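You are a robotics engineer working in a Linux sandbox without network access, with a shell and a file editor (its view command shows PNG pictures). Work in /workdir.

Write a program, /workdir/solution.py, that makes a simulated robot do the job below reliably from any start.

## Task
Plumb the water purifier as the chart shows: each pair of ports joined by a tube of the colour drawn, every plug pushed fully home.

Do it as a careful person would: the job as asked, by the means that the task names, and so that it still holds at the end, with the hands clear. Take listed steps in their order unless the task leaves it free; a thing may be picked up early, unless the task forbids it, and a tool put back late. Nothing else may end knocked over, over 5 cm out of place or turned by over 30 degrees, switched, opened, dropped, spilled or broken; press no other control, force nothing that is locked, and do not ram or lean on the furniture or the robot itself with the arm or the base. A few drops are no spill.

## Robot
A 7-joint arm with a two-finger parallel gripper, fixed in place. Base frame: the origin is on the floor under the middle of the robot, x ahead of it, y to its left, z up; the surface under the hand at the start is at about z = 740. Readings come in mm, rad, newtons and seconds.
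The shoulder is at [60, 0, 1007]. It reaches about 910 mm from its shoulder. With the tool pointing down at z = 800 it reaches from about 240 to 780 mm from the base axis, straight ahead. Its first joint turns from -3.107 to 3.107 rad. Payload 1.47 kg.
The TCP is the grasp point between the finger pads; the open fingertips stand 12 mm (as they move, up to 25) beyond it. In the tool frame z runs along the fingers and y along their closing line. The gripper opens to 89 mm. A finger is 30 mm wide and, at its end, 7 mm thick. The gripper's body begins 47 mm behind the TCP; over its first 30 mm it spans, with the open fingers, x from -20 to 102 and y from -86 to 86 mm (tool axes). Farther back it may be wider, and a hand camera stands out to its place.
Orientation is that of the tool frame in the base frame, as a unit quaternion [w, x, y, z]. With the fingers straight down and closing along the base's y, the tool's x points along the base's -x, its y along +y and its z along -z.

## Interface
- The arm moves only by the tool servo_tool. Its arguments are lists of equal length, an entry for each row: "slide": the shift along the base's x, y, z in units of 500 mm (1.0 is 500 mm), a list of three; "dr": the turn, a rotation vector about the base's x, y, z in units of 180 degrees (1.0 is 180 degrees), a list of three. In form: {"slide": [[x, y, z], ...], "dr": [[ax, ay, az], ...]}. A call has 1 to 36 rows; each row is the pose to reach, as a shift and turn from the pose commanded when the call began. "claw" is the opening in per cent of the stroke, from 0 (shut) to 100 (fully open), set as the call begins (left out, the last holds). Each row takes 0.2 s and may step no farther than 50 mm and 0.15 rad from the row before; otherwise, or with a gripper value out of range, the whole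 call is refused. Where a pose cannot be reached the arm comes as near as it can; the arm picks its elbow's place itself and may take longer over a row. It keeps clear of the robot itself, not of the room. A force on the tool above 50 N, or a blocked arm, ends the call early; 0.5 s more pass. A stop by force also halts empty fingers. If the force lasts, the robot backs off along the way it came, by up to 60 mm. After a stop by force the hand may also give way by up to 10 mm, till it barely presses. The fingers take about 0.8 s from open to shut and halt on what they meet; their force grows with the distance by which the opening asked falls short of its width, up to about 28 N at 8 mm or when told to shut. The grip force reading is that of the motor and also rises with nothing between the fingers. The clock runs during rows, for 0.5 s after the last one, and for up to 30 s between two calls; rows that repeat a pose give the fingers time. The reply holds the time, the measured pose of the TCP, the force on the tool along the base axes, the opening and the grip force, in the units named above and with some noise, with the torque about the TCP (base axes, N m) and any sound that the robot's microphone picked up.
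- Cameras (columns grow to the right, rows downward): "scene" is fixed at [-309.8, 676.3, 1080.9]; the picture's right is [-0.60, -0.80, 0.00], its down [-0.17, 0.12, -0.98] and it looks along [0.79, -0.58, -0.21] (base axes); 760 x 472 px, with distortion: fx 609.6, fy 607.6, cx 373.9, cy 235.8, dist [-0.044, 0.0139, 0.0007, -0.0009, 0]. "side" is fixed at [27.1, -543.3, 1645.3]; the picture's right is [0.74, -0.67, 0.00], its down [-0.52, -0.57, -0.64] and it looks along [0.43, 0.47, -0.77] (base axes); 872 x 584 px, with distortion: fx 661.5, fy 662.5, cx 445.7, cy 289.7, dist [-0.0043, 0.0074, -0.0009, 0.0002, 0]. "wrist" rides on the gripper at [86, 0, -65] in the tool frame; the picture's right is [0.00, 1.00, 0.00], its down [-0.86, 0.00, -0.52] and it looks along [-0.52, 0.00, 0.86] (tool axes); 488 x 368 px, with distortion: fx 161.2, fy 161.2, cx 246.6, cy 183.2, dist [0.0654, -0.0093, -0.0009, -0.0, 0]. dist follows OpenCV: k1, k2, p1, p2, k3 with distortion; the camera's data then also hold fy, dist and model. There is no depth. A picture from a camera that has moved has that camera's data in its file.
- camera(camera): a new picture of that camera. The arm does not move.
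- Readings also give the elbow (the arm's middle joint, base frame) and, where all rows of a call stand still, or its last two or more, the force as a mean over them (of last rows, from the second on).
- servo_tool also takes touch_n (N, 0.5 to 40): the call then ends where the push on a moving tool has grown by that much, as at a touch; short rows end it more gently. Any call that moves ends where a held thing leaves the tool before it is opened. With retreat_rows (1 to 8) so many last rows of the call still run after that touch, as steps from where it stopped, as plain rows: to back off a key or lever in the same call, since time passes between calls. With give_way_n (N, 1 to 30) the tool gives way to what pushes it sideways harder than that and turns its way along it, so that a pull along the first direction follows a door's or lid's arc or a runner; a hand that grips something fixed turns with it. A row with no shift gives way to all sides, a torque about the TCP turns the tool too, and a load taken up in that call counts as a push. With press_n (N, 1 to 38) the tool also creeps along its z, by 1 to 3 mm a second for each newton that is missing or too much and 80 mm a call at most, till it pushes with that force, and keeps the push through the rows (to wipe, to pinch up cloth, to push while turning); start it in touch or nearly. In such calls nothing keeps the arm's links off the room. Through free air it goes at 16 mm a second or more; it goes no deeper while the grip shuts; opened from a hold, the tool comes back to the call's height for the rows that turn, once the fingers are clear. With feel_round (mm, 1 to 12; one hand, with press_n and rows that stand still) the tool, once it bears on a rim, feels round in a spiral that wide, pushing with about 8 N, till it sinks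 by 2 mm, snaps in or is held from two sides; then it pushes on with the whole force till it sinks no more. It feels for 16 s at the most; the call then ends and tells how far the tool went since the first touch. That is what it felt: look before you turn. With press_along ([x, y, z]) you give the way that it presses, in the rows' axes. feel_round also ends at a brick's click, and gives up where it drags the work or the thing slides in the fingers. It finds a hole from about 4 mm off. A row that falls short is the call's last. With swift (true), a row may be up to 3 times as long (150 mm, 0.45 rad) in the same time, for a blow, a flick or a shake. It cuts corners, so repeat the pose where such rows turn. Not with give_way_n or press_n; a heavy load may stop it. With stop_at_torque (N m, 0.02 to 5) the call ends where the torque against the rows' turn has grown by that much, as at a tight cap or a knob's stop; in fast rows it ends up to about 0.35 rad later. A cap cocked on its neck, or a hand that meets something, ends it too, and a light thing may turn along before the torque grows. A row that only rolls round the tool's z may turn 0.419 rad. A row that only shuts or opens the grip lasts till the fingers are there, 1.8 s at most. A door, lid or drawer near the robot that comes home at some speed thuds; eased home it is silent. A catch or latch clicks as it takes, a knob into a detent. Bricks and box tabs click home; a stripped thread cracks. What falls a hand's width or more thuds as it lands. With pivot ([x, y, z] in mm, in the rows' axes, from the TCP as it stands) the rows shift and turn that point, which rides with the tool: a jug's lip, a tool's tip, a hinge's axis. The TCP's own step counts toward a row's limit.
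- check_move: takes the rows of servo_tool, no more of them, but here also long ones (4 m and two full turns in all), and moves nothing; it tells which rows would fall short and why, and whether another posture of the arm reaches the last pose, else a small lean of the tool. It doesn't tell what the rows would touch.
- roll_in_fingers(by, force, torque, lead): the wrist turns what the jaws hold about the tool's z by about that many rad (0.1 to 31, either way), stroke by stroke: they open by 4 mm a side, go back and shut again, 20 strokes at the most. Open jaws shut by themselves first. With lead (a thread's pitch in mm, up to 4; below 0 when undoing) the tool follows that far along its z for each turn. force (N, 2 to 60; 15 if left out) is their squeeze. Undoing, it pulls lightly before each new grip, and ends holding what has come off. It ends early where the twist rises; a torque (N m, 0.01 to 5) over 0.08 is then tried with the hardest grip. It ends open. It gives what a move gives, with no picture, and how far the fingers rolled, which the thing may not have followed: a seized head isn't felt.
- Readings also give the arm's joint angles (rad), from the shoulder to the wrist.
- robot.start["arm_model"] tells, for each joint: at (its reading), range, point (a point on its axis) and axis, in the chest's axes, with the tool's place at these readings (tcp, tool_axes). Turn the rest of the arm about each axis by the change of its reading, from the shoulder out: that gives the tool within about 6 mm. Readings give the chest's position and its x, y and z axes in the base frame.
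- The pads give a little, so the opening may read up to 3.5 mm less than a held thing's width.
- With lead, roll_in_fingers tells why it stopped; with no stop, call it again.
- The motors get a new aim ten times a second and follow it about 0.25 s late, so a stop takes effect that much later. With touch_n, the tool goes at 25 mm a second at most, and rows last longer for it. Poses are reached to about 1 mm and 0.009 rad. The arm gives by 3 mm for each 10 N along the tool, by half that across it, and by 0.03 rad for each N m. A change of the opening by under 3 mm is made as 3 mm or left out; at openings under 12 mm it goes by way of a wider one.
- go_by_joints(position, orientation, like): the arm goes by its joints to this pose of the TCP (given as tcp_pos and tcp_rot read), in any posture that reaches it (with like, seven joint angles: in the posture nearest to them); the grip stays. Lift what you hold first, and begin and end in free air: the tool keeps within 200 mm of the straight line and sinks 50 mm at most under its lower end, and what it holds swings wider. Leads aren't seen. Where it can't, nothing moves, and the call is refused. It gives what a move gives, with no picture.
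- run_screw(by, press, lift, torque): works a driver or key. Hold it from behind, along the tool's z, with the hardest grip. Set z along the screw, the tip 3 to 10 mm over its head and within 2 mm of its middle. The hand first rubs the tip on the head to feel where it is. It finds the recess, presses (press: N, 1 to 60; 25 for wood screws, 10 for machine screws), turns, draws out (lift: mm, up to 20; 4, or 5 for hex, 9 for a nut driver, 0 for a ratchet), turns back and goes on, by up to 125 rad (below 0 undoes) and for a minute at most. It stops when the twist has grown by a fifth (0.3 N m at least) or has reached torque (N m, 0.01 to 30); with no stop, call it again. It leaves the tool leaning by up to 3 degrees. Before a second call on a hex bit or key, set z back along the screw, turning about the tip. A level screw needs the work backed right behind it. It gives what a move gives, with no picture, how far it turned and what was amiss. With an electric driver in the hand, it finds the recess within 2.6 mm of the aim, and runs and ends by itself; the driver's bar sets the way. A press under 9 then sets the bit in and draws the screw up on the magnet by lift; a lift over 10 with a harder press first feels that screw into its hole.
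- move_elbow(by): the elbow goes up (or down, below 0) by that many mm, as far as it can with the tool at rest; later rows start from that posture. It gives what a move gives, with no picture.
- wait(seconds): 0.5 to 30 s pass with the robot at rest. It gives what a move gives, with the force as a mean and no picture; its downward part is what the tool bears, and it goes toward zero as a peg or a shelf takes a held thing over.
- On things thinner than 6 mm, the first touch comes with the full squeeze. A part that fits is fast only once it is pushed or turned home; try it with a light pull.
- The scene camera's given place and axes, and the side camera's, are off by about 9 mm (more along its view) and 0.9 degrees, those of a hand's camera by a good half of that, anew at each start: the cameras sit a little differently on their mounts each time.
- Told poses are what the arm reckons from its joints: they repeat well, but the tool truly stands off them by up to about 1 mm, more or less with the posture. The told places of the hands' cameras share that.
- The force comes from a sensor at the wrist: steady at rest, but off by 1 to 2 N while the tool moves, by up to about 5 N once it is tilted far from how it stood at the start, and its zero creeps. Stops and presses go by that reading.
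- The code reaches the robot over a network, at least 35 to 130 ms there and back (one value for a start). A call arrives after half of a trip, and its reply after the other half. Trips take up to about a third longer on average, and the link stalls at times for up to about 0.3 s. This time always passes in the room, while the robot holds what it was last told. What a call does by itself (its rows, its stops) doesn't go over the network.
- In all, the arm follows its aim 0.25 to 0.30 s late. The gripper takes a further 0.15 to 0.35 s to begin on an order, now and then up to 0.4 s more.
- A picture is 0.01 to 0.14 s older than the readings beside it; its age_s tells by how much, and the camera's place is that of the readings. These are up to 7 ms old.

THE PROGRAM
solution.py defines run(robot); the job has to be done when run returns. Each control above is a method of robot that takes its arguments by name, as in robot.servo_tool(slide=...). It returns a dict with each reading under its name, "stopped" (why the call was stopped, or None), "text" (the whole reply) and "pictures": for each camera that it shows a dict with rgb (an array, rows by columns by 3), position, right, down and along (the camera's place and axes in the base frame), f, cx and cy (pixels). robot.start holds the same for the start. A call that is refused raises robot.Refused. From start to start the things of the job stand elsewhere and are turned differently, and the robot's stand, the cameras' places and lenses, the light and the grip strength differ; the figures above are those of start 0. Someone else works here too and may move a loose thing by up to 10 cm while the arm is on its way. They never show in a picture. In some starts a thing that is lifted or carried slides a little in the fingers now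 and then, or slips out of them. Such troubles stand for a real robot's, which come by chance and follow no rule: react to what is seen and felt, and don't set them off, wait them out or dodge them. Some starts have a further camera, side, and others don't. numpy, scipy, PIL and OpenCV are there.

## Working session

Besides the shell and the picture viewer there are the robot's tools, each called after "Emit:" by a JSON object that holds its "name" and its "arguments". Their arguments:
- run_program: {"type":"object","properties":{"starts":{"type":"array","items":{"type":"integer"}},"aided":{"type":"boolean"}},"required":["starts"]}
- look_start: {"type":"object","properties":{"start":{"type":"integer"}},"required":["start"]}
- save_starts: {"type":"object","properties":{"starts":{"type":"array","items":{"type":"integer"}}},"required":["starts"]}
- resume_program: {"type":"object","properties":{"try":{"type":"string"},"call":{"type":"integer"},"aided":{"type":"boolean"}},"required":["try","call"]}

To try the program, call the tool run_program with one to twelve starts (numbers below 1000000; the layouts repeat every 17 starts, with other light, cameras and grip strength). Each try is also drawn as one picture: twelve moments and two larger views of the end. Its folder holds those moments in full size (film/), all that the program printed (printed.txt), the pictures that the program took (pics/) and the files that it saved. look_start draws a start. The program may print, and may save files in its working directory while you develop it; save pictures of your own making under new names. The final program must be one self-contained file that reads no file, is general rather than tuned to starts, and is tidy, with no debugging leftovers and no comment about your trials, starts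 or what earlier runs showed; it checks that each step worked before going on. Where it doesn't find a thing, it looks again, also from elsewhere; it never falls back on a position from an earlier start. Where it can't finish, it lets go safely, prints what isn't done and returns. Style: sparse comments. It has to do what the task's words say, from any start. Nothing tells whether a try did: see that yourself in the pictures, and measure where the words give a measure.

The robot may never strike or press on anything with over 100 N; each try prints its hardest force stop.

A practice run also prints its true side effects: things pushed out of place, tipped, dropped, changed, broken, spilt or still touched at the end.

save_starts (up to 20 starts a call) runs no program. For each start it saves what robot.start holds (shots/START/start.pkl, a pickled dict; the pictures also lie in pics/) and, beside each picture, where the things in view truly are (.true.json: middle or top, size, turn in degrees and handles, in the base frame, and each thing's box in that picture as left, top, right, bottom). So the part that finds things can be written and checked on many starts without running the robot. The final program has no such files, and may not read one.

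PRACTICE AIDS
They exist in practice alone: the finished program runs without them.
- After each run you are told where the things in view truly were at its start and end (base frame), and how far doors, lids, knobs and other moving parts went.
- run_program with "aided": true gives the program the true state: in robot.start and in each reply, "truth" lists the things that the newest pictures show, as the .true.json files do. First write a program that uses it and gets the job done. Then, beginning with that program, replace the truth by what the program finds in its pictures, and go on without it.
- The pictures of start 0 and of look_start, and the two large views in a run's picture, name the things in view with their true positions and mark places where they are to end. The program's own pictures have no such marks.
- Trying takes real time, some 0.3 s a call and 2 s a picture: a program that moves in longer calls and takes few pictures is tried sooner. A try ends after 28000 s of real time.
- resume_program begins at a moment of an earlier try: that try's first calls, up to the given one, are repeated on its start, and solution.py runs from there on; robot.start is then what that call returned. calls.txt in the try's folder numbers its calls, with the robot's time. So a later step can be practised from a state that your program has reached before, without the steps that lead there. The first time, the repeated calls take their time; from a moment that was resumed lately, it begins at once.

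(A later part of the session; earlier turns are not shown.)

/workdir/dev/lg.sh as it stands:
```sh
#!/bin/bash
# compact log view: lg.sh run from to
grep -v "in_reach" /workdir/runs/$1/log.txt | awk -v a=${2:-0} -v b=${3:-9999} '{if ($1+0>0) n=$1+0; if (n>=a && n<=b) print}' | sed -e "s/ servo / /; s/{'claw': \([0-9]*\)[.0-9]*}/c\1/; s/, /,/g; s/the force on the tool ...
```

```bash
cd /workdir && cat src/e_job.py
```

```text
# The chart: colour, the port that takes the first plug, the port that takes the second.
LINKS = (("black", "DRAIN", "RESTRICTOR OUT"), ("black", "WASTE", "RESTRICTOR IN"),
         ("white", "SEDIMENT OUT", "CARBON IN"), ("blue", "MEMBRANE OUT", "TASTE IN"),
         ("red", "SEDIMENT IN", "SUPPLY"), ("white", "CARBON OUT", "PUMP IN"),
         ("white", "MEMBRANE IN", "PUMP OUT"), ("blue", "TASTE OUT", "FAUCET"))
# The tube at the first port of each pair would bar the hand's way to the second.
ONLY_AFTER = {"SEDIMENT OUT": "DRAIN", "MEMBRANE OUT": "WASTE"}

# A plug is held by the fingers' corner, slanting across them, so that it can be both
# lifted off the table and pushed straight down.
SLANT = 50 * DEG
UPRIGHT = SLANT - 90 * DEG
HELD_STEM = np.array([np.cos(SLANT), 0, np.sin(SLANT)])
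HELD_DEPTH = np.array([np.sin(SLANT), 0, -np.cos(SLANT)])
CORNER, FINGERTIP = np.array([-15.0, 0, 25]), np.array([0.0, 0, 25])
TABLE_GRIP = CORNER + 3 * HELD_STEM + 6 * HELD_DEPTH
AIR_GRIP = CORNER + 2 * HELD_STEM + 9 * HELD_DEPTH
TO_TIP = SLEEVE / 2 + STEM
CARRY_TILT = -20 * DEG
# The point of the fingers that bears on a plug's shoulder, and their tilt: flat, or with an edge.
PUSHES = (((-3, 0, 25), -20 * DEG), ((13.5, 0, 25), -30 * DEG))
TAP_STEP, NO_TOUCH = 2.3, 9.0
DOWN = [0, 0, -1]

# Ways to raise a plug from the table: whether it turns at once, and how far ahead and outward it moves.
SWINGS = list(itertools.product((1, 0), (0, -90, 90), (0, 70, 140)))

Fetch = collections.namedtuple("Fetch", "cost link heading centre stem grip opening swing")


def claw_for(opening):
    return float(min(100, opening / 0.888))


def pushing_pose(port, heading, attempt=0):
    point, tilt = PUSHES[attempt % 2]
    return pose_with(point, port + (SLEEVE + 9 + 1.5 * attempt) * UP, heading, tilt, heading)


class Job:
    def __init__(self, robot):
        self.robot, self.arm, self.posture = robot, Arm(robot), Posture(robot.start)
        plate, views = find_ports(self.arm)
        self.room = Room(plate)
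        self.set_plate(plate)
        self.palette = Palette(views, self.ports)
        for view in views:
            view.maps = self.palette.maps(view, 0.3)
            self.room.take_in(view)
        self.height = self.room.centre[2] + 165
        self.todo, self.begun = list(LINKS), []
        self.plugged, self.home = {}, set()
        self.misses, self.bad_headings, self.tries = [], [], collections.Counter()
        self.inspected = False

    # The purifier stands loose on the table

    def set_plate(self, plate):
        self.plate, self.ports = plate, dict(zip(PORTS, places_of(plate)))
        self.room.set_ports(self.ports)

    def inspect(self):
        """Looks over all ports: the plate may have slid, and a port whose hole shows has lost its plug."""
        holes = np.zeros((0, 3))
        for side in (1, -1):
            middle = self.room.centre + side * 160 * self.room.left
            self.travel(self.posture.tucked(pose_with(CAMERA, middle + 280 * UP, self.inward(middle) + np.pi, 14 * DEG)), claw=100)
            holes = np.vstack([holes, find_holes(self.arm.look(), middle, 230, 170)])
        if len(holes):
            self.set_plate(slid_plate(self.plate, holes, np.array([0.5 if name in self.plugged else 1 for name in PORTS])))
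            for name in [name for name in self.plugged if span(self.ports[name] - holes).min() < 2.5]:
                print("a plug has come out of", name)
                del self.plugged[name]
                self.home.discard(name)
        self.inspected = True

    # Moving about

    def look(self, blur=0.3):
        view = self.arm.look()
        view.maps = self.palette.maps(view, blur)
        return view

    def joints(self):
        return np.array(self.arm.reply["joint angles"], float)

    def slack(self, poses):
        return self.posture.along(self.joints(), poses, self.room)

    def in_reach(self, poses):
        stride = -(-len(poses) // 36)
        return "would fall short" not in self.robot.check_move(**self.arm.rows(poses[::-stride][::-1])[1])["text"]

    def go(self, poses, **options):
        stopped = self.arm.follow(poses, **options)
        if stopped or np.linalg.norm(self.arm.tcp - poses[-1][:3]) > 6:
            raise Setback(f"a move ended early: {stopped}")

    def ways_to(self, start, goal, **spacing):
        """Paths that pass over everything on the table, the shortest first."""
        hand = hand_points(89)
        for height, pulled_in in itertools.product((self.height, self.height + 70), (0, 1)):
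            corners = [self.posture.tucked(np.r_[pose[:2], max(pose[2], height), pose[3:]]) for pose in (start, goal)]
            if pulled_in:
                middle = (corners[0] + corners[1]) / 2
                corners.insert(1, np.r_[middle[:2] * 480 / span(middle), middle[2:4], 0])
            aloft = self.posture.through(corners, **spacing)
            if self.room.gap(corners[:1] + aloft, hand, self.room.chart) > 5:
                yield ([start] + self.posture.through([start, corners[0]], **spacing) + aloft
                       + self.posture.through([corners[-1], goal], **spacing))

    def travel(self, goal, **options):
        for attempt in range(3):
            if attempt:
                self.rise(inward=attempt > 1)
                self.straighten(always=True)
            for way in self.ways_to(self.arm.pose, goal, step=70, turn=0.22):
                if self.slack(way) > 0:
                    return self.go(way[1:] + way[-1:], swift=True, **options)
        raise Setback("no way to a pose")

    def rise(self, inward=False):
        pose, side = self.arm.pose, bearing(self.arm.pose)
        corners = [pose, self.posture.tucked(np.r_[pose[:2], max(pose[2], self.height), pose[3:]])]
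        if inward:
            corners.append(np.r_[450 * level(side) + (self.height + 30) * UP, np.clip(pose[3], side - 2.5, side + 2.5), 0])
        self.arm.follow(self.posture.through(corners))

    def straighten(self, always=False):
        """Brings the elbow back on top, since it wanders as the hand turns."""
        joints = self.posture.upright(self.arm.pose)
        if joints is not None and np.abs(joints - self.joints()).max() > (0.1 if always else 0.55):
            self.arm.repose(joints)

    def side_of(self, point):
        return np.sign((point - self.room.centre) @ self.room.left)

    def inward(self, point):
        return bearing(self.room.left * -self.side_of(point))

    # Choosing a tube

    def side_view(self, side, attempt):
        ahead, out, above = ((20, 345, 255), (20, 440, 255), (-50, 290, 255), (120, 330, 275))[attempt % 4]
        spot = self.room.centre + ahead * self.room.ahead + side * out * self.room.left
        for nearer in (0, 50, 100, 150):
            pose = pose_with(CAMERA, spot - nearer * level(bearing(spot)) + UP * above,
                             bearing(self.room.left * side), 14 * DEG)
            if self.posture.ease(pose) > 0.4:
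                break
        return spot, pose

    def view_side(self, side, attempt):
        spot, pose = self.side_view(side, attempt)
        self.travel(pose, claw=100)
        self.straighten()
        view = self.look()
        self.room.take_in(view)
        colours = {COLOURS.index(link[0]) for link in self.todo}
        grid = Grid(np.r_[spot[:2], self.room.table + 7], 330, 260, 1.5)
        return [tube for tube in lying_tubes(view, grid, colours, self.room)
                if tube.whole or attempt or self.room.on_plate(tube.line)]

    def grips(self, centre, stem, clutter):
        """Ways to take a lying plug for plugging in, as (cost, pose, opening), the best first."""
        options = []
        for askew, opening in ((0, 30), (0, 21), (10, 27), (-10, 27), (20, 31), (-20, 31)):
            pose = pose_with(TABLE_GRIP, centre, bearing(stem) + askew * DEG, SLANT)
            fixed = self.room.gap([pose, self.hover(pose)], hand_points(opening), self.room.solid)
            loose = min(self.room.gap([pose], hand_points(w), clutter) for w in (14, opening))
            if fixed > 4 and loose > 0.5:
                cost = 0.4 * abs(askew) + (opening < 25) + max(0, 12 - fixed) + 3 * max(0, 4 - loose)
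                cost += 0.5 * max(0, 10 - self.room.gap([pose], hand_points(opening), self.room.arches))
                options.append((cost, pose, opening))
        return sorted(options, key=lambda option: option[0])

    def hover(self, pose):
        return self.posture.tucked(shifted(pose, 50 * UP - 55 * np.sin(pose[4]) * level(pose[3])), 625)

    def crowding(self, port, heading, grip):
        """What it costs to work at a port with this heading, for the finished tubes in the way and for failures."""
        poses = [pose_with(grip, port + UP * 17, heading, UPRIGHT), pushing_pose(port - UP * 7, heading)]
        if self.room.gap(poses, hand_points(25), self.room.chart) < 10:
            return 1000
        hand = hand_points(20)
        gaps = [self.room.gap(poses, hand[k::8], self.room.arches) for k in range(8)]
        failures = sum(span(port - at) < 1 and abs(wrap(heading - bad)) < 20 * DEG for at, bad in self.bad_headings)
        return np.mean([3 * max(0, 12 - gap) for gap in gaps]) + 12 * failures

    def ways_in(self, link):
        """The best (cost, link, heading) for a first plug. The tube then droops away from the hand."""
        options, turns = [], (0, 15, -15, 30, -30, 45, -45) + (180,) * (link[0] in ("red", "blue"))
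        for swapped, turn in itertools.product((0, 1), turns):
            order = (link[0], link[1 + swapped], link[2 - swapped])
            port = self.ports[order[1]]
            heading = self.inward(port) + turn * DEG
            options.append((self.crowding(port, heading, TABLE_GRIP) + 0.35 * abs(turn) + 12 * swapped, order, heading))
        ways = []
        for cost, order, heading in sorted(options):
            if len(ways) > 1 and cost > sorted(ways)[1][0]:
                break
            port = self.ports[order[1]]
            ease = self.posture.ease(pose_with(TABLE_GRIP, port + TO_TIP * UP, heading, UPRIGHT))
            cost += 40 * max(0, 0.2 - ease) + self.second_cost(order, port - 181 * level(heading) + 71 * UP,
                                                              unit(-level(heading) - 0.37 * UP))
            if ease > 0 and cost < 500:
                ways.append((cost, order, heading))
        return sorted(ways)[:2]

    def carry_path(self, grip, port, heading, swing):
        """From a lying plug to above its port. The stem keeps a lean while it turns, so that the tube trails."""
        early, ahead, out = swing
        beside = self.room.centre + self.side_of(grip[:3]) * 290 * self.room.left - 30 * self.room.ahead
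        beside = (beside + grip[:3]) / 2 + ahead * self.room.ahead + self.side_of(grip[:3]) * out * self.room.left
        lifted = self.posture.tucked(shifted(grip, 55 * UP + 10 * level(grip[3])), 625)
        near = pose_with(TABLE_GRIP, port + (TO_TIP + 14) * UP, heading, UPRIGHT)
        raised = grip[3] + np.clip(near[3] - grip[3], -70 * DEG, 70 * DEG) * early
        turned = near[3] + np.clip(raised - near[3], -70 * DEG, 70 * DEG)
        aloft = [pose_with(TABLE_GRIP, np.r_[place[:2], self.height + 10], turn, CARRY_TILT, turn)
                 for place, turn in ((beside, raised), (beside, turned), (port, near[3]))] + [shifted(near, 90 * UP)]
        corners = [grip, lifted] + [self.posture.tucked(pose) for pose in aloft] + [near]
        return [self.posture.through(pair) for pair in zip(corners, corners[1:])]

    def snagging(self, poses):
        """What it costs that the tube, which hangs until its plug is raised, sweeps near other things."""
        points = []
        for pose in poses:
            slope = 0.65 * (SLANT - pose[4]) - 50 * DEG
            for heading in (pose[3], (pose[3] + poses[0][3]) / 2):
                way = UP * np.sin(slope) - level(heading) * np.cos(slope)
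                points.append(point_of(pose, TABLE_GRIP) + np.arange(60, 230, 20)[:, None] * way)
        return sum(weight * max(0, 30 - self.room.gap_of(np.array(points), prisms))
                   for weight, prisms in ((2.5, self.room.arches), (0.4, self.room.board)))

    def plan_fetch(self, tube, ways_in, clutter, budget):
        options = []
        for centre, stem, clarity in zip(tube.plugs, tube.stems, tube.clarity):
            doubt = 25 * sum(span(centre - miss) < 12 for miss in self.misses) + 20 * max(0, 1 - clarity)
            for (cost, pose, opening), (extra, link, heading) in itertools.product(self.grips(centre, stem, clutter), ways_in):
                turn = abs(pose_with(TABLE_GRIP, self.ports[link[1]], heading, UPRIGHT)[3] - pose[3])
                cost += doubt + extra - ways_in[0][0]
                if clarity > 0.6 and cost < 60:
                    cost += 70 * ramp(turn, 2.3, 3.5)
                    options += [Fetch(cost + 3 * (1 - swing[0]) + np.hypot(*swing[1:]) / 30, link, heading, centre, stem,
                                      pose, opening, swing) for swing in SWINGS]
        best = None
        for plan in sorted(options, key=lambda option: option.cost):
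            if plan.cost > budget:
                break
            legs = self.carry_path(plan.grip, self.ports[plan.link[1]], plan.heading, plan.swing)
            cost = plan.cost + self.snagging(legs[0] + legs[1])
            if cost > budget or self.room.gap(sum(legs[:4], []), hand_points(14)) < 4:
                continue
            for way in self.ways_to(self.arm.pose, self.hover(plan.grip), step=70, turn=0.22):
                slack = self.slack(way + between(way[-1], plan.grip) + sum(legs, []))
                if slack > 0:
                    cost += 40 * max(0, 0.25 - slack)
                    if cost < budget:
                        best, budget = plan._replace(cost=cost), cost
                    break
        return best

    def choose(self, tubes, patient):
        """The tube to take next and the plan for it; no plan if it has to be laid elsewhere first."""
        choices, ways = [], {}
        for tube in tubes:
            links = [link for link in self.todo if link[0] == COLOURS[tube.colour]]
            near = [link for link in links if self.side_of(self.ports[link[1]]) == self.side_of(tube.plugs[0])]
            for link in near or links:
                cost = 2 * self.todo.index(link) + 100 * tube.covered + 30 * (tube.clarity.min() < 0.45)
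                early = patient and any(ONLY_AFTER.get(link[1]) in other for other in self.todo)
                stuck, missed = self.room.on_plate(tube.line), sum(span(tube.line - miss).min() < 12 for miss in self.misses)
                if not early and not stuck:
                    choices.append((cost + 25 * self.tries[link], tube, link))
                cost += -35 if stuck else 45 if early and tube.covering else 65 + 100 * early
                choices.append((cost + 25 * missed, tube, None))
        best = min([choice for choice in choices if not choice[2]], key=lambda choice: choice[0], default=(0, None, None))
< truncated lines 278-455 >
...rn TAP_STEP * np.average(near, weights=weights) if max(weights) > 0.9 else None

    def press_in(self, aim, unsure):
        """Presses the held plug in, if `unsure` only where it dips; tells whether it then holds against a light tug."""
        arm, snaps = self.arm, self.arm.snaps
        depth, free = self.tap(aim)
        if not unsure or 3 < depth < NO_TOUCH:
            arm.rest(8, press_n=20, press_along=DOWN, give_way_n=2)
            sunk = aim[2] - arm.tcp[2] - depth
            arm.rest(4, press_n=1.5, press_along=DOWN, give_way_n=2)
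            for _ in range(3 * (sunk > 1.2)):
                if arm.snaps == snaps:
                    arm.follow([shifted(arm.pose, np.clip((arm.force - free)[2] + 3.5, 2, 9) / 2.2 * UP)] * 3)
                if arm.snaps > snaps or (arm.force - free)[2] < -1.5:
                    return True
        self.lift(aim)
        return False

    def seat(self, name, grip):
        heading, snaps = self.arm.pose[3], self.arm.snaps
        for attempt, aside in enumerate((0, 0, 0, 2.2, -2.2, 0)):
            tip, hole = self.sight(self.ports[name], grip)
            spot = hole + aside * level(heading + np.pi / 2)
            ahead = self.feel_for_mouth(tip, spot, heading) if attempt else -0.5
            if ahead is not None and self.press_in(self.aim(tip, spot, heading, ahead), unsure=not attempt):
                self.plugged[name], self.inspected = heading, False
                self.home |= {name} if self.arm.snaps > snaps else set()
                return
            self.go(self.arm.route(shifted(self.aim(tip, hole, heading), 14 * UP)))
        self.bad_headings.append((self.ports[name], heading))
        raise Setback("the plug did not go in")

    def push_home(self, name):
        """Closes round the tube and pushes on the plug's shoulder until the plug snaps home."""
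        arm, snaps = self.arm, self.arm.snaps
        for attempt in range(3):
            arm.rest(1, claw=claw_for(26))
            arm.sync()
            arm.move(shifted(arm.pose, 3 * UP), pushing_pose(self.ports[name], self.plugged[name], attempt))
            arm.rest(1, claw=0)
            if arm.width < 2.5:
                del self.plugged[name]
                raise Setback("the plug is not in its port")
            if arm.width > 9:
                continue
            for force, rows in ((22, 7), (31, 4), (38, 6)):
                if arm.snaps == snaps:
                    arm.rest(rows, press_n=force, press_along=DOWN, give_way_n=1)
            for _ in range(5):
                if arm.snaps == snaps and 25 < arm.force[2] < 47:
                    arm.follow([shifted(arm.pose, np.r_[0.1 * arm.force[:2], -1.3])] * 2)
            arm.rest(5, press_n=3, press_along=DOWN, give_way_n=1)
            if arm.snaps > snaps:
                self.home.add(name)
                return

    def finish_plug(self, name):
        arm = self.arm
        if name not in self.home:
            self.push_home(name)
        arm.rest(1, claw=claw_for(30))
        arm.sync()
        arm.move(shifted(arm.pose, 22 * UP + 32 * level(arm.pose[3])))

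    def push_again(self, name):
        heading = self.plugged[name]
        self.travel(shifted(pushing_pose(self.ports[name], heading), 15 * UP + 45 * level(heading)), claw=claw_for(30))
        self.finish_plug(name)

    def first_plug(self, plan):
        link = plan.link
        self.misses.append(plan.centre)
        self.travel(self.hover(plan.grip), claw=claw_for(plan.opening))
        found, way = self.find_again(COLOURS.index(link[0]), plan.centre, plan.stem)
        grip = pose_with(TABLE_GRIP, found, plan.grip[3] + bearing(way) - bearing(plan.stem), SLANT, plan.grip[3])
        path = sum(self.carry_path(grip, self.ports[link[1]], plan.heading, plan.swing), [])
        if not self.in_reach([grip] + path):
            self.bad_headings.append((self.ports[link[1]], plan.heading))
            raise Setback("the arm cannot follow the way to the port")
        self.close_on(grip, plan.opening, 11, 16.5)
        try:
            self.go(path)
            self.seat(link[1], TABLE_GRIP)
        except Setback:
            self.back_along([shifted(grip, 6 * UP)] + path)
            raise
        self.misses.pop()
        self.begun.append(link)
        self.finish_plug(link[1])

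    def back_along(self, path):
        """Takes a plug that is still in the fingers back to where it came from."""
        if self.arm.width > 2.5:
            nearest = np.argmin(np.linalg.norm((np.array(path) - self.arm.pose) * [1, 1, 1, 200, 200], axis=1))
            self.arm.move(*path[nearest::-1])

    # The second plug

    def find_free_end(self, link):
        """The free plug of a standing tube, and how well it was seen. White is ignored against the cartridges."""
        port, outward, best = self.ports[link[1]], self.plugged[link[1]] + np.pi, (None, None, 0)
        for turn, beyond, above, tilt in ((0, 100, 310, 16), (0, 260, 230, -10), (180, 100, 310, 16), (90, 130, 270, 10),
                                          (-90, 130, 270, 10)):
            heading = outward + turn * DEG
            pose = self.posture.tucked(pose_with(CAMERA, port + beyond * level(heading) + above * UP, heading, tilt * DEG))
            if self.posture.ease(pose) > 0.1 and self.room.gap([pose], hand_points(89)) > 20:
                self.travel(pose, claw=100)
                self.straighten()
                view = self.look()
                view.blank(view.maps[COLOURS.index("white")], self.room.cartridges)
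                best = max(best, standing_tube([view], COLOURS.index(link[0]), port, self.misses), key=lambda fit: fit[2])
                if best[2] > 2.3:
                    break
        return best

    def air_grip(self, port, centre, stem, near=None):
        heading = bearing(stem + 0.6 * stem[2] ** 2 * level(bearing(centre - port)))
        return pose_with(AIR_GRIP, centre, heading, SLANT + np.arctan2(stem[2], stem @ level(heading)), near)

    def stereo_views(self, grip):
        """Two poses that show the plug which `grip` would take, from its tube's side and from across."""
        places = point_of(grip, [AIR_GRIP + along * HELD_STEM + off * HELD_DEPTH for along, off in ((-142, 156), (-35, 170))])
        return [max((pose_with(CAMERA, place, grip[3], grip[4] + lean * DEG, grip[3]) for lean in (0, 15, -8)),
                    key=lambda pose: min(self.posture.ease(pose), 0.3)) for place in places]

    def lead_in(self, start, grip):
        return self.posture.through([start, np.r_[point_of(grip, 25 * HELD_DEPTH), grip[3:]], grip], step=25)

    def arch_path(self, grip, first, second, heading):
        """Swings the held plug round the first port and over, stem down, to above the second."""
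        start = point_of(grip, AIR_GRIP)
        swing = wrap(bearing(second - first) - bearing(start - first))
        near = pose_with(AIR_GRIP, second + (TO_TIP + 14) * UP, heading, UPRIGHT, heading)
        limit = max(620, *(np.linalg.norm(self.posture.stretch(pose)) for pose in (grip, near)))
        count = int(max(12, np.hypot(heading - grip[3], UPRIGHT - grip[4]) / 0.11, abs(swing) / 0.1))
        corners = [grip]
        for u in np.arange(1, count + 1) / count:
            radius = span(start - first) + (span(second - first) - span(start - first)) * u
            at = first + radius * level(bearing(start - first) + swing * u)
            at[2] = start[2] + (second[2] + 100 - start[2]) * u + 45 * np.sin(np.pi * u)
            angles = grip[3:] + (near[3:] - grip[3:]) * u
            corners.append(self.posture.tucked(pose_with(AIR_GRIP, at, *angles, angles[0]), limit))
        return self.posture.through(corners + [near], step=25)

    def plan_arch(self, link, joints, lead):
        """The cost and the path to the second port that twists the tube least and keeps clear of the others."""
        grip, first, second = lead[-1], self.ports[link[1]], self.ports[link[2]]
        untwisted = grip[3] + 2 * wrap(bearing(second - first) - bearing(point_of(grip, AIR_GRIP) - first))
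        options, best = [], (np.inf, None)
        for heading in bearing(second) + np.arange(-165, 166, 15) * DEG:
            over_own = max(0, np.cos(heading - bearing(first - second)) - 0.1)
            options.append((8 * (heading - untwisted) ** 2 + 60 * over_own + self.crowding(second, heading, AIR_GRIP), heading))
        if self.room.gap(lead, hand_points(50)) > 4 and self.posture.along(joints, lead, self.room) > 0:
            for cost, heading in sorted(options):
                if cost < min(best[0], 200):
                    path = self.arch_path(grip, first, second, heading)
                    slack = self.posture.along(joints, lead + path, self.room)
                    if slack > 0 and self.room.gap(path, hand_points(14)) > 4:
                        best = min(best, (cost + 40 * max(0, 0.15 - slack), path), key=lambda plan: plan[0])
        return best

    def second_cost(self, link, centre, stem):
        """What it will cost to take a free plug from this place to its port."""
        grip = self.air_grip(self.ports[link[1]], centre, stem)
        views = self.stereo_views(grip)
        joints = self.posture.upright(views[0])
        if joints is None:
            return np.inf
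        return self.plan_arch(link, joints, between(*views) + self.lead_in(views[1], grip))[0]

    def steer(self, name, start):
        """With the shut fingers, pushes a standing tube round its port from the bearing `start` to its due side."""
        port, goal = self.ports[name], self.plugged[name] + np.pi
        turn = wrap(goal - start)
        for radius, tilt in itertools.product((90, 65, 45), (0, 20, -20)):
            bearings = start + np.sign(turn) * np.arange(-52 / radius, abs(turn), 8 * DEG)
            path = [pose_with(FINGERTIP, port + radius * level(b) + 58 * UP, bearing(port), tilt * DEG) for b in bearings]
            if (min(map(self.posture.ease, path)) > 0.1 and self.room.gap(path, hand_points(0)) > 8
                    and self.room.gap(path, hand_points(0), self.room.arches) > 1):
                self.travel(self.posture.tucked(shifted(path[0], 80 * UP)), claw=0)
                self.arm.move(*path, path[-1], touch_n=5)
                self.arm.rest(15)
                return self.rise()

    def second_plug(self, link):
        arm, colour, first = self.arm, COLOURS.index(link[0]), self.ports[link[1]]
        centre, stem, value = self.find_free_end(link)
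        if value < 1.7:
            for start in (10, -10):
                self.steer(link[1], self.plugged[link[1]] + start * DEG)
            raise Setback("the tube's free end was not found")
        astray = abs(wrap(bearing(first - centre) - self.plugged[link[1]])) / DEG
        if astray > 110 or astray > 20 and (self.tries[link] % 3 == 0 or self.second_cost(link, centre, stem) > 80):
            self.steer(link[1], bearing(centre - first))
            raise Setback("the tube's free end had swung out of reach")
        self.misses.append(centre)
        views = []
        for k in range(2):
            pose = self.stereo_views(self.air_grip(first, centre, stem, arm.pose[3] if views else None))[k]
            if views:
                self.go(arm.route(pose))
            else:
                self.travel(pose)
                self.straighten(always=True)
            views.append(self.look(0.8))
            centre, stem, clarity = hanging_plug(views, colour, first, centre, stem)
            if clarity < 0.9:
                raise Setback("the free plug was not seen clearly")
        grip = self.air_grip(first, centre, stem, arm.pose[3])
        lead = self.lead_in(arm.pose, grip)
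        _, path = self.plan_arch(link, self.joints(), lead)
        if not path or not self.in_reach(lead + path):
            self.bad_headings += [(self.ports[link[2]], path[-1][3])] * 2 if path else []
            raise Setback("no way to bend the tube to its second port")
        self.go(lead, claw=claw_for(50))
        arm.rest(1, claw=0)
        if not 11 < arm.width < 16.5:
            raise Setback(f"the fingers closed to {arm.width:.0f} mm")
        self.misses.pop()
        try:
            self.go(path)
            self.seat(link[2], AIR_GRIP)
        except Setback:
            self.back_along([grip] + path)
            raise
        self.finish_plug(link[2])

    # The whole job

    def recover(self, setback):
        print("retrying:", setback)
        self.arm.sync()
        self.arm.rest(1, claw=claw_for(max(32, self.arm.width)))
        self.arm.move(shifted(self.arm.pose, 25 * axes_of(*self.arm.pose[3:]) @ HELD_DEPTH))
        self.rise()

    def fetch(self, side):
        tubes = self.view_side(side, (self.tries[side] - 1) // 2)
        tube, plan = self.choose(tubes, patient=self.tries[side] < 9)
        if plan:
            self.tries.update(link for link in LINKS if plan.link[1] in link)
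            self.first_plug(plan)
            self.tries[side] = self.tries[plan.link] = 0
        elif tube:
            self.lay_out(tube, [other for other in tubes if other is not tube])

    def steps(self):
        """What remains to be done, as (rank, method, argument): begun work first, unless it keeps failing."""
        self.begun = [link if link[1] in self.plugged else (link[0], link[2], link[1])
                      for link in self.begun if set(link) & set(self.plugged)]
        self.todo = [link for link in LINKS if not set(link) & set(self.plugged)]
        self.room.set_tubes(self.plugged, [link for link in self.begun if link[2] in self.plugged])
        steps = [(2 * self.tries[name] - 4, self.push_again, name) for name in self.plugged if name not in self.home]
        steps += [(self.tries[link] - 5, self.second_plug, link) for link in self.begun if link[2] not in self.plugged]
        sides = [self.side_of(self.ports[link[1]]) for link in self.todo]
        if sides:
            steps += [(self.tries[side] / 2 + 1.2 * (side != sides[0]) + 2 * (side not in sides), self.fetch, side)
                      for side in (-1, 1)]
        return [step for step in steps if step[0] < 6]

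    def attempt(self, method, *arguments):
        try:
            method(*arguments)
        except Setback as setback:
            self.recover(setback)
            return False
        return True

    def work(self):
        while steps := self.steps():
            _, method, argument = min(steps, key=lambda step: step[0])
            self.tries[argument] += 1
            if not self.attempt(method, argument) or not self.steps():
                self.attempt(self.inspect)
        self.rise()
        for link in LINKS:
            if not set(link[1:]) <= self.home:
                print("not done: the {} tube from {} to {}".format(*link))


def run(robot):
    try:
        Job(robot).work()
    except Setback as setback:
        print("the job is not done:", setback)
```

```bash
cd /workdir && sed -n 275,460p src/e_job.py
```

```text
                cost += -35 if stuck else 45 if early and tube.covering else 65 + 100 * early
                choices.append((cost + 25 * missed, tube, None))
        best = min([choice for choice in choices if not choice[2]], key=lambda choice: choice[0], default=(0, None, None))
        for cost, tube, link in sorted(choices, key=lambda choice: choice[0]):
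            if cost < best[0]:
                ways[link] = ways.get(link) or self.ways_in(link)
                plan = self.plan_fetch(tube, ways[link], self.room.clutter([t for t in tubes if t is not tube]), best[0] - cost)
                if plan:
                    best = (cost + plan.cost, tube, plan)
        return best[1:]

    # Taking a lying tube

    def close_on(self, pose, opening, least, most):
        self.go(self.arm.route(shifted(pose, 22 * UP), step=15), claw=claw_for(opening), touch_n=12)
        if self.arm.follow(self.arm.route(pose, step=6), touch_n=5) and self.arm.tcp[2] > pose[2] + 2.5:
            raise Setback("the fingers met something on the way down")
        self.arm.rest(1, claw=0)
        if not least < self.arm.width < most:
            raise Setback(f"the fingers closed to {self.arm.width:.0f} mm")

    def find_again(self, colour, centre, stem):
        found, way, clarity = lying_plug(self.look(0.9), colour, centre, stem)
        if clarity < 0.55 or span(found - centre) > 7:
            raise Setback("the plug is no longer where it lay")
        return found, way

    def lay_out(self, tube, others):
        """Moves a tube with upright fingers to where one of its plugs can be taken."""
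        clutter, stuck = self.room.clutter(others), self.room.on_plate(tube.line)
        holds = []
        for end, back, opening in itertools.product(range(1 + tube.whole), (15, 60, 80, 110, 145), (30, 22)):
            line = tube.line[::-1] if end else tube.line
            k = round(back / 2)
            spot, way = np.r_[line[k, :2], self.room.table + 1.2], unit(line[k - 4] - line[k + 4])
            for flip in (0, np.pi):
                pose = pose_with(FINGERTIP, spot, bearing(way) + flip, 0)
                fixed = self.room.gap([pose], hand_points(opening), self.room.solid)
                loose = min(self.room.gap([pose], hand_points(w), clutter) for w in (6, 14, opening))
                if fixed > 5 and loose > 0.5 and self.posture.ease(pose) > 0:
                    cost = 0.1 * back + max(0, 12 - fixed) + 3 * max(0, 4 - loose) + (opening < 25)
                    cost += 25 * sum(span(spot - miss) < 12 for miss in self.misses) + 10 * (tube.clarity[end] < 0.6)
                    holds.append((cost, pose, opening, way, back, end))
        for _, pose, opening, way, back, end in sorted(holds, key=lambda hold: hold[0])[:12]:
            path = self.plan_draw_out(pose, way) if stuck else self.plan_lay_down(pose, way, back, clutter)
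            if path:
                break
        else:
            return self.draw_clear(tube, clutter)
        self.misses.append(pose[:3])
        self.travel(self.hover(pose), claw=claw_for(opening + 20))
        view = self.look(0.9)
        side = np.cross(UP, way)
        stretch = point_of(pose, FINGERTIP) + UP * 4 + np.arange(-20, 21, 5)[:, None] * way
        shifts = np.arange(-6, 6.1, 0.5)
        match = tube_match(view, tube.colour, stretch + shifts[:, None, None] * side).mean(1)
        if match.max() < 0.2:
            raise Setback("the tube is no longer where it lay")
        self.close_on(shifted(pose, side * shifts[np.argmax(match - 0.005 * shifts ** 2)]), opening, 3, 17)
        self.go(path, **({"touch_n": 5} if stuck else {}))
        self.arm.rest(1, claw=claw_for(30))
        self.rise()

    def plan_draw_out(self, hold, way):
        """A path that draws a tube off the purifier, as nearly along itself as there is room."""
        for length, turn in itertools.product((200, 150, 100, 60), (0, 25, -25, 50, -50)):
            end = shifted(hold, length * level(bearing(way) + turn * DEG)) + [0, 0, 0, turn * DEG, 0]
            path = self.posture.through([hold, shifted(hold, 25 * UP), shifted(end, 25 * UP), shifted(end, UP)], step=15)
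            if self.room.margin[self.room.cells(end)] > 50 and self.room.gap(path, hand_points(22), self.room.solid) > 3:
                if any(self.slack(approach + path) > 0 for approach in self.ways_to(self.arm.pose, hold, step=70, turn=0.22)):
                    return path
        return None

    def draw_clear(self, tube, clutter):
        """Draws a tube that cannot be gripped into the open, with a corner of the shut fingers."""
        room, hand, options = self.room, hand_points(0), []
        for k, side in itertools.product((73, 55, 91, 37, 109), (1, -1)):
            away = side * np.cross(UP, unit(tube.line[k + 4] - tube.line[k - 4]))
            lines = [room.cells(tube.line + by * away) for by in (0, 12, 25, 70)]
            before, after = (room.margin[lines[i]].min() for i in (0, -1))
            apart = np.mean([np.minimum(clutter[0][0][line], 25) for line in lines[1:]]) if clutter else 25
            for tilt, beside in itertools.product((45, 30, 15, -15, -30), (12, 6)) if after > min(before, 25) else ():
                spot = np.r_[tube.line[k, :2], room.table + 2.5] - beside * away
                hook = pose_with(CORNER * [np.sign(tilt), 1, 1], spot, bearing(-np.sign(tilt) * away), tilt * DEG)
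                path = between(shifted(hook, 70 * UP), hook, step=15) + between(hook, shifted(hook, 80 * away), step=10)
                if room.gap(path, hand, room.solid) > 4 and min(self.posture.ease(pose) for pose in (hook, path[-1])) > 0.1:
                    cost = 0.2 * abs(k - 73) + 0.1 * abs(tilt - 40) + 0.05 * abs(span(path[-1]) - 520) - 0.5 * beside
                    cost += max(0, 15 - room.gap(path, hand, room.arches)) - 0.3 * min(after, 80) - 1.5 * apart
                    cost += 15 * (room.gap_of(spot, clutter) < 1) + 25 * sum(span(hook[:3] - miss) < 12 for miss in self.misses)
                    options.append((cost, hook, path))
        if not options:
            self.misses.append(tube.plugs[0])
            raise Setback("a tube cannot be reached")
        _, hook, path = min(options, key=lambda option: option[0])
        self.misses.append(hook[:3])
        self.travel(path[0], claw=0)
        self.go(path[1:], touch_n=6)
        self.rise()

    def plan_lay_down(self, hold, way, back, clutter):
        """A path that takes a tube, held `back` from its tip, to a free place that suits the arm."""
        room = self.room
        spots = room.grid.points[::20, ::20][room.margin[::20, ::20] > 45] + 7 * UP
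        spots = spots[(span(spots - hold[:3]) < 380) & (span(spots) > 330)]
        turns = np.arange(-180, 180, 20) * DEG
        stems = level(bearing(way) + turns)
        lines = spots[:, None, None] - np.arange(-28, 265, 15)[:, None] * stems[None, :, None]
        margin = room.margin[room.cells(lines)]
        apart = clutter[0][0][room.cells(lines)] if clutter else np.full(margin.shape, 99.0)
        cost = (0.04 * span(spots - hold[:3])[:, None] + 6 * np.abs(turns) + 0.05 * np.abs(span(spots) - 520)[:, None]
                + 0.2 * np.maximum(0, 90 - margin[..., :12].min(-1)) + 25 * (apart.min(-1) < 10))
        inward = -self.side_of(hold[:3]) * np.pi / 2
        cost += 12 * np.maximum(0, np.abs(wrap(bearing(stems) - bearing(hold)) + bearing(hold) - inward) - 2.2)
        cost[(margin.min(-1) < 30) | (apart[..., :5].min(-1) < 35) | (span(lines).min(-1) < 280)] = np.inf
        for i, j in np.array(np.unravel_index(np.argsort(cost, axis=None), cost.shape)).T[:250]:
            if cost[i, j] == np.inf:
                break
            grips = self.grips(spots[i], stems[j], clutter)
            if not grips or grips[0][0] > 1 or self.posture.ease(grips[0][1]) < 0.35:
                continue
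            down = pose_with(FINGERTIP, spots[i] - (back - 15) * stems[j] - 5 * UP, 0, 0)
            down[3] = hold[3] + turns[j]
            lift, slide = (175, 60) if back < 100 else (110, 0)
            corners = [hold, shifted(hold, 40 * UP), shifted(hold, lift * UP),
                       shifted(down, lift * UP - slide * stems[j]), shifted(down, 25 * UP), down]
            path = sum((between(a, b, step=30) for a, b in zip(corners, corners[1:])), [])
            if abs(down[3] - bearing(down)) > 165 * DEG or room.gap(path, hand_points(22)) < 3:
                continue
            for approach in self.ways_to(self.arm.pose, hold, step=70, turn=0.22):
                if self.slack(approach + path) > 0:
                    return path
        return None

    # Plugging in

    def sight(self, port, grip):
        """The held plug's tip in the tool's frame and the port's hole, as one picture shows them."""
        if not 11 < self.arm.width < 16.5:
            raise Setback("the plug left the fingers")
        view = self.arm.look()
        hole, clarity = hole_beside(view, port, view.tool[:, 1])
        if (clarity < 0.25 or np.abs(hole - port).max() > 3) and not self.inspected:
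            raise Setback("the port is not where it was")
        return held_plug(view, grip, HELD_STEM) + TO_TIP * HELD_STEM, hole if clarity > 0.25 else port

    def aim(self, tip, spot, heading, ahead=0):
        """The pose that stands the held plug on `spot`, if it has tipped in the fingers so that this lies `ahead`."""
        hand, lean = hand_points(14), ahead / (TO_TIP + 10)
        tip = tip - ahead * HELD_DEPTH - TO_TIP * (1 - np.cos(lean)) * HELD_STEM
        for share in (1, 0.7, 0.4, 0):
            pose = pose_with(tip, spot, heading, UPRIGHT + share * lean, heading)
            if self.room.gap([shifted(pose, -14 * UP)], hand[hand[:, 2] < -40]) > 3 and self.posture.ease(pose) > 0:
                break
        return pose

    def tap(self, aim):
        """Lowers the held plug till it touches; gives its depth below the aim and the force in free air."""
        self.go(self.arm.route(shifted(aim, 5 * UP)))
        free = self.arm.force
        self.arm.follow(self.arm.route(shifted(aim, -(NO_TOUCH + 1.5) * UP), step=2), touch_n=4)
        return aim[2] - self.arm.tcp[2], free

    def lift(self, aim):
        self.go(self.arm.route(np.r_[self.arm.pose[:2], max(aim[2], self.arm.pose[2]) + 3.5, aim[3:]]))

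    def feel_for_mouth(self, tip, spot, heading):
        """Taps along the line on which the plug can tip. The mouth is a dip with the port's rim on both sides."""
        depths, touches = {}, []
        for k in sorted(range(-10, 11), key=abs):
            if touches and min(abs(k - i) for i in touches) > 3:
                continue
            aim = self.aim(tip, spot, heading, k * TAP_STEP)
            depths[k] = min(self.tap(aim)[0], NO_TOUCH)
            self.lift(aim)
            touches += [k] * bool(depths[k] < NO_TOUCH)
            dips = {i: depths[i] - max(min(depths.get(i + side * n, 99) for n in (1, 2)) for side in (-1, 1)) for i in depths}
            if max(dips.values()) > 1.5 or len(touches) > 10:
                break
        near = max(dips, key=dips.get) + np.arange(-1, 2)
        weights = [max(dips.get(i, 0), 0) for i in near]
        return TAP_STEP * np.average(near, weights=weights) if max(weights) > 0.9 else None

    def press_in(self, aim, unsure):
        """Presses the held plug in, if `unsure` only where it dips; tells whether it then holds against a light tug."""
        arm, snaps = self.arm, self.arm.snaps
        depth, free = self.tap(aim)
```

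```bash
cd /workdir && W=150 dev/lg.sh 037_start0 150 200; cat dev/wrap.py dev/dbg.py
```

```text
150 go 14 c100 t 258.5 [401.5,195.6,977.6] F [0.0,-0.4,0.1] w 88.8 q [0.45,-0.4,0.0,2.46,0.19,0.9,-0.79]
151 go 4 c100 t 259.9 [395.5,235.6,974.2] F [0.0,-0.3,0.1] w 88.8 q [0.56,-0.3,-0.04,2.37,0.24,0.96,-1.17]
152 view_side pic
CHOOSE blue(0.0) cpu 13
PLUMB (blue,TASTE OUT,FAUCET) cost 51 at [546. 306. 747.] grip -67 heading -91 cpu 13
153 go 18 c33 t 265.1 [525.9,355.6,817.5] F [-0.1,0.2,0.2] w 29.6 q [0.58,1.04,0.63,1.17,-1.16,1.8,2.48]
154 find_again pic
    lying_plug [544.87,303.48,746.69] [0.39,-0.92,0.0] 1.41
156 go 4 {claw: 33.78378378378378,touch_n: 12} t 268.1 [540.0,314.4,789.9] F [-0.5,-0.1,0.2] w 29.6 q [0.46,1.01,0.64,1.34,-1.2,1.7,2.52]
157 close_on 4 {touch_n: 5} t 269.7 [540.5,314.1,775.7] F [0.0,-0.2,0.2] w 29.6 q [0.47,1.03,0.63,1.33,-1.2,1.68,2.54] stopped in row 4: touch
PRINT retrying: the fingers met something on the way down
158 recover 1 c36 t 271.0 [539.9,314.6,775.4] F [-0.3,-0.2,0.2] w 32.8 q [0.47,1.03,0.63,1.33,-1.2,1.68,2.54]
159 recover 1  t 271.8 [539.8,314.5,800.3] F [-0.1,-0.1,-0.2] w 32.8 q [0.46,0.98,0.64,1.35,-1.18,1.7,2.51]
160 rise 4  t 273.3 [539.8,314.8,971.1] F [-0.2,-0.2,-0.5] w 32.8 q [0.46,0.76,0.71,1.24,-1.12,1.92,2.29]
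161 go 15 c100 t 276.9 [443.1,106.0,999.1] F [0.0,0.0,0.1] w 88.3 q [0.52,-0.32,-0.34,2.28,0.15,1.11,-1.43]
162 inspect pic
163 go 14 c100 t 280.5 [440.2,-51.8,999.6] F [-0.1,0.0,0.2] w 88.3 q [-0.28,-0.41,0.23,2.38,-0.14,1.05,1.16]
164 go 4 c100 t 281.9 [440.5,-76.2,999.6] F [-0.3,0.0,-0.1] w 88.3 q [-0.39,-0.33,0.29,2.29,-0.17,1.15,1.54]
165 inspect pic
166 go 14 c100 t 286.1 [548.9,227.8,994.6] F [-0.2,-0.4,0.2] w 88.3 q [0.18,0.09,0.2,1.91,0.18,0.98,-0.85]
167 go 4 c100 t 287.5 [565.2,274.2,994.3] F [-0.3,-0.2,-0.1] w 88.3 q [0.19,0.26,0.26,1.68,0.17,1.11,-1.19]
168 view_side pic
CHOOSE blue(0.0) cpu 14
PLUMB (blue,TASTE OUT,FAUCET) cost 51 at [454. 522. 747.] grip 93 heading -76 cpu 15
169 go 9 c34 t 290.4 [455.9,468.1,818.1] F [0.3,-0.3,0.1] w 30.7 q [0.2,0.6,0.62,1.99,1.3,0.37,-2.17]
170 find_again pic
    lying_plug [453.54,522.36,746.69] [-0.39,0.92,0.0] 1.37
172 go 4 {claw: 34.909909909909906,touch_n: 12} t 293.3 [454.1,510.8,789.7] F [0.0,-0.2,-0.1] w 30.7 q [0.3,0.75,0.61,1.86,1.28,0.3,-2.16]
173 close_on 4 {touch_n: 5} t 294.8 [453.6,510.5,768.7] F [0.1,-0.2,0.2] w 30.7 q [0.29,0.81,0.62,1.83,1.31,0.27,-2.23]
174 close_on 1 c0 t 296.2 [454.3,511.0,770.4] F [0.8,0.5,3.0] w 14.1 q [0.29,0.81,0.63,1.83,1.31,0.27,-2.23]
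175 go 28  t 302.4 [520.1,205.0,998.5] F [-0.4,-0.1,-0.5] w 14.1 q [0.85,0.22,-0.65,1.74,0.46,1.4,1.04]
176 go 8  t 304.6 [554.0,111.4,861.6] F [0.2,-0.8,0.3] w 14.1 q [0.55,0.5,-0.68,1.89,0.98,1.36,0.73]
177 sight pic
    hole_beside [547.46,134.23,806.44] 0.5099999904632568
    held_plug [-9.44,0.8,22.29]
178 go 1  t 305.6 [553.1,114.4,850.2] F [-0.2,-0.4,-0.3] w 14.1 q [0.53,0.52,-0.67,1.89,1.0,1.36,0.71]
179 tap 8 {touch_n: 4} t 307.8 [553.1,114.8,840.7] F [-0.2,-0.3,-0.1] w 14.1 q [0.52,0.54,-0.66,1.89,1.01,1.35,0.7] stopped in row 7: touch
    tap 4.5
180 press_in 8 {press_n: 20,give_way_n: 2} t 310.0 [552.1,121.8,834.5] F [-2.0,3.0,18.0] w 13.6 q [0.5,0.56,-0.63,1.88,1.04,1.37,0.67]
181 press_in 4 {press_n: 1.5,give_way_n: 2} t 311.4 [549.5,120.4,834.7] F [1.2,0.1,2.6] w 14.1 q [0.5,0.55,-0.63,1.89,1.03,1.37,0.68]
182 press_in 3  t 312.6 [548.9,120.4,836.8] F [-0.2,-0.3,-0.2] w 14.1 q [0.51,0.54,-0.64,1.9,1.03,1.36,0.68]
183 press_in 3  t 313.8 [548.9,120.4,837.6] F [-0.1,-0.4,-0.4] w 14.1 q [0.51,0.54,-0.64,1.9,1.03,1.36,0.68]
184 press_in 3  t 315.0 [549.0,120.5,839.7] F [0.0,-0.3,-0.3] w 14.1 q [0.51,0.54,-0.64,1.9,1.03,1.36,0.68]
185 go 1  t 315.9 [549.0,119.9,846.8] F [0.0,-0.5,-0.4] w 14.1 q [0.54,0.51,-0.65,1.92,1.0,1.33,0.71]
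186 go 1  t 316.7 [552.9,112.9,857.7] F [0.2,-0.4,-0.3] w 14.1 q [0.53,0.49,-0.66,1.89,0.97,1.35,0.73]
187 sight pic
    hole_beside [547.64,134.27,806.58] 0.5099999904632568
    held_plug [-8.8,0.4,23.06]
188 go 1  t 317.7 [552.9,113.2,849.9] F [0.0,-0.5,-0.2] w 14.1 q [0.53,0.51,-0.66,1.9,0.98,1.34,0.72]
189 tap 8 {touch_n: 4} t 320.0 [552.8,112.8,834.5] F [-0.2,-0.3,0.0] w 14.1 q [0.52,0.54,-0.64,1.9,1.0,1.32,0.7]
    tap 12.1
190 go 1  t 320.8 [552.8,113.0,848.7] F [0.0,0.0,-0.3] w 14.1 q [0.52,0.51,-0.65,1.9,0.98,1.33,0.72]
191 go 1  t 321.8 [553.0,113.1,848.9] F [0.1,-0.6,-0.3] w 14.1 q [0.48,0.53,-0.63,1.88,1.02,1.38,0.69]
192 tap 8 {touch_n: 4} t 324.0 [553.1,112.5,833.2] F [-0.2,-0.8,0.3] w 13.6 q [0.47,0.56,-0.62,1.88,1.03,1.37,0.66]
    tap 12.1
193 go 1  t 324.8 [552.7,113.4,847.4] F [0.0,-0.5,-0.4] w 13.6 q [0.48,0.53,-0.62,1.88,1.01,1.38,0.69]
194 go 1  t 325.8 [552.8,113.6,851.4] F [-0.2,-0.4,-0.4] w 13.6 q [0.56,0.48,-0.66,1.91,0.93,1.28,0.77]
195 tap 8 {touch_n: 4} t 328.1 [552.6,113.3,836.4] F [0.2,-0.1,0.3] w 13.6 q [0.57,0.52,-0.67,1.92,0.97,1.27,0.73]
    tap 11.5
196 go 1  t 328.9 [552.8,113.0,849.2] F [-0.1,-0.2,-0.5] w 13.6 q [0.58,0.49,-0.68,1.91,0.95,1.29,0.76]
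197 go 2  t 329.9 [553.1,114.9,851.2] F [-0.3,-0.5,-0.2] w 13.6 q [0.46,0.54,-0.63,1.87,1.04,1.42,0.67]
198 tap 8 {touch_n: 4} t 332.1 [553.1,114.9,835.1] F [-0.2,-0.5,0.0] w 13.6 q [0.46,0.57,-0.62,1.87,1.06,1.4,0.65]
    tap 9.7
199 go 1  t 332.9 [552.6,115.1,849.0] F [0.1,-0.4,-0.5] w 13.6 q [0.46,0.54,-0.62,1.87,1.04,1.41,0.67]
200 go 2  t 333.9 [553.8,113.4,854.6] F [0.0,-0.3,-0.3] w 13.6 q [0.6,0.45,-0.68,1.93,0.9,1.23,0.79]

def run(robot):
    import traceback
    global print
    robot = Spy(robot)
    def print(*a):
        log('PRINT', *a); builtins.print(*a)
    t0 = time.process_time()
    try:
        job = Job(robot)
        pickle.dump((job.ports, job.arm.mount), open('ports.pkl', 'wb'))
        def logged(name, tell):
            f = getattr(job, name)
            def g(*a, **k):
                log(tell(*a), 'cpu', round(time.process_time() - t0)); return f(*a, **k)
            setattr(job, name, g)
        logged('first_plug', lambda p: f'PLUMB {p.link} cost {p.cost:.0f} at {np.round(p.centre)} grip {p.grip[3]/DEG:.0f} heading {p.heading/DEG:.0f}')
        logged('second_plug', lambda l: f'SECOND {l}')
        logged('push_again', lambda n: f'AGAIN {n}')
        logged('steer', lambda n, b: f'STEER {n} {b/DEG:.0f}')
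        logged('lay_out', lambda t, o: f'LAYOUT {COLOURS[t.colour]} {np.round(t.plugs[:, :2]).tolist()}')
        logged('draw_clear', lambda t, c: 'LAYOUT draw_clear')
        logged('choose', lambda T, patient=0: 'CHOOSE ' + ' '.join(f'{COLOURS[t.colour]}({t.covered:.1f})' for t in T))
        steps = job.steps
        job.steps = lambda: [] if len(job.home) >= 2 * LIMIT or robot.last['t'] > 1500 else steps()
        job.work()
    except Exception:
        print(traceback.format_exc())
    log('END cpu', round(time.process_time() - t0), 't', robot.last['t'])
import builtins, pickle, time
def log(*a):
    with open('log.txt','a') as f: builtins.print(*a,file=f)
STD=['t','tcp_pos','tcp_rot','force','mean force','wrist_torque','gripper_width','finger_force','joint angles','elbow',"joints allow a turn about the tool's z of",'chest position','chest axes','stops so far']
class Spy:
    def __init__(s, robot):
        s.r=robot; s.start=robot.start; s.Refused=robot.Refused; s.n=0; s.last=robot.start; s.pics=[]
        import sys; s.sys=sys
    def where(s):
        f=s.sys._getframe(2); names=[]
        while f and f.f_code.co_name!='run':
            if f.f_code.co_name not in ('follow','move','hurry','rest','look','<lambda>','call','<listcomp>'): names.append(f.f_code.co_name)
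            f=f.f_back
        return names[0] if names else ''
    def __getattr__(s, name):
        def call(**kw):
            s.n+=1; w=s.where()
            try: o=getattr(s.r,name)(**kw)
            except s.Refused as e:
                log(s.n,w,name,'REFUSED',e); raise
            if name=='camera':
                d=dict(o['pictures'][kw['camera']]); d['rgb']=np.array(d['rgb'],np.uint8)
                rec=dict(n=s.n,tag=w,pic=d,tcp=s.last['tcp_pos'],rot=s.last['tcp_rot'],w=s.last['gripper_width'],truth=o.get('truth'),t=s.last['t'])
                with open('views.pkl','ab') as f: pickle.dump(rec,f)
                log(s.n,w,'pic')
            elif name=='check_move': log(s.n,w,'check',o['text'][:300].replace('\n',' | '))
            else:
                s.last=o
                log(s.n,w,name[:5],len(kw.get('slide',[])),{k:v for k,v in kw.items() if k not in('slide','dr','press_along','swift','position','orientation','like')} or '','t',o['t'],np.round(o['tcp_pos'],1).tolist(),'F',o['force'],'w',o['gripper_width'],'q',np.round(o['joint angles'],2).tolist(),*[l[:110] for l in o['text'].split('\n') if l.split(':')[0] not in STD])
            return o
        return call

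def _traced(f):
    def g(*a, **k):
        o = f(*a, **k); log('   ', f.__name__, *[np.round(x, 2).tolist() for x in (o if isinstance(o, tuple) else [o])]); return o
    return g
for _n in ('standing_tube', 'hanging_plug', 'held_plug', 'hole_beside', 'lying_plug'): globals()[_n] = _traced(globals()[_n])

def _told(name):
    f = getattr(Job, name)
    def g(*a, **k):
        o = f(*a, **k); log('   ', name, None if o is None else np.round(o[0] if isinstance(o, tuple) else o, 1)); return o
    setattr(Job, name, g)
for _n in ('tap', 'feel_for_mouth'): _told(_n)  # Job.tap
```

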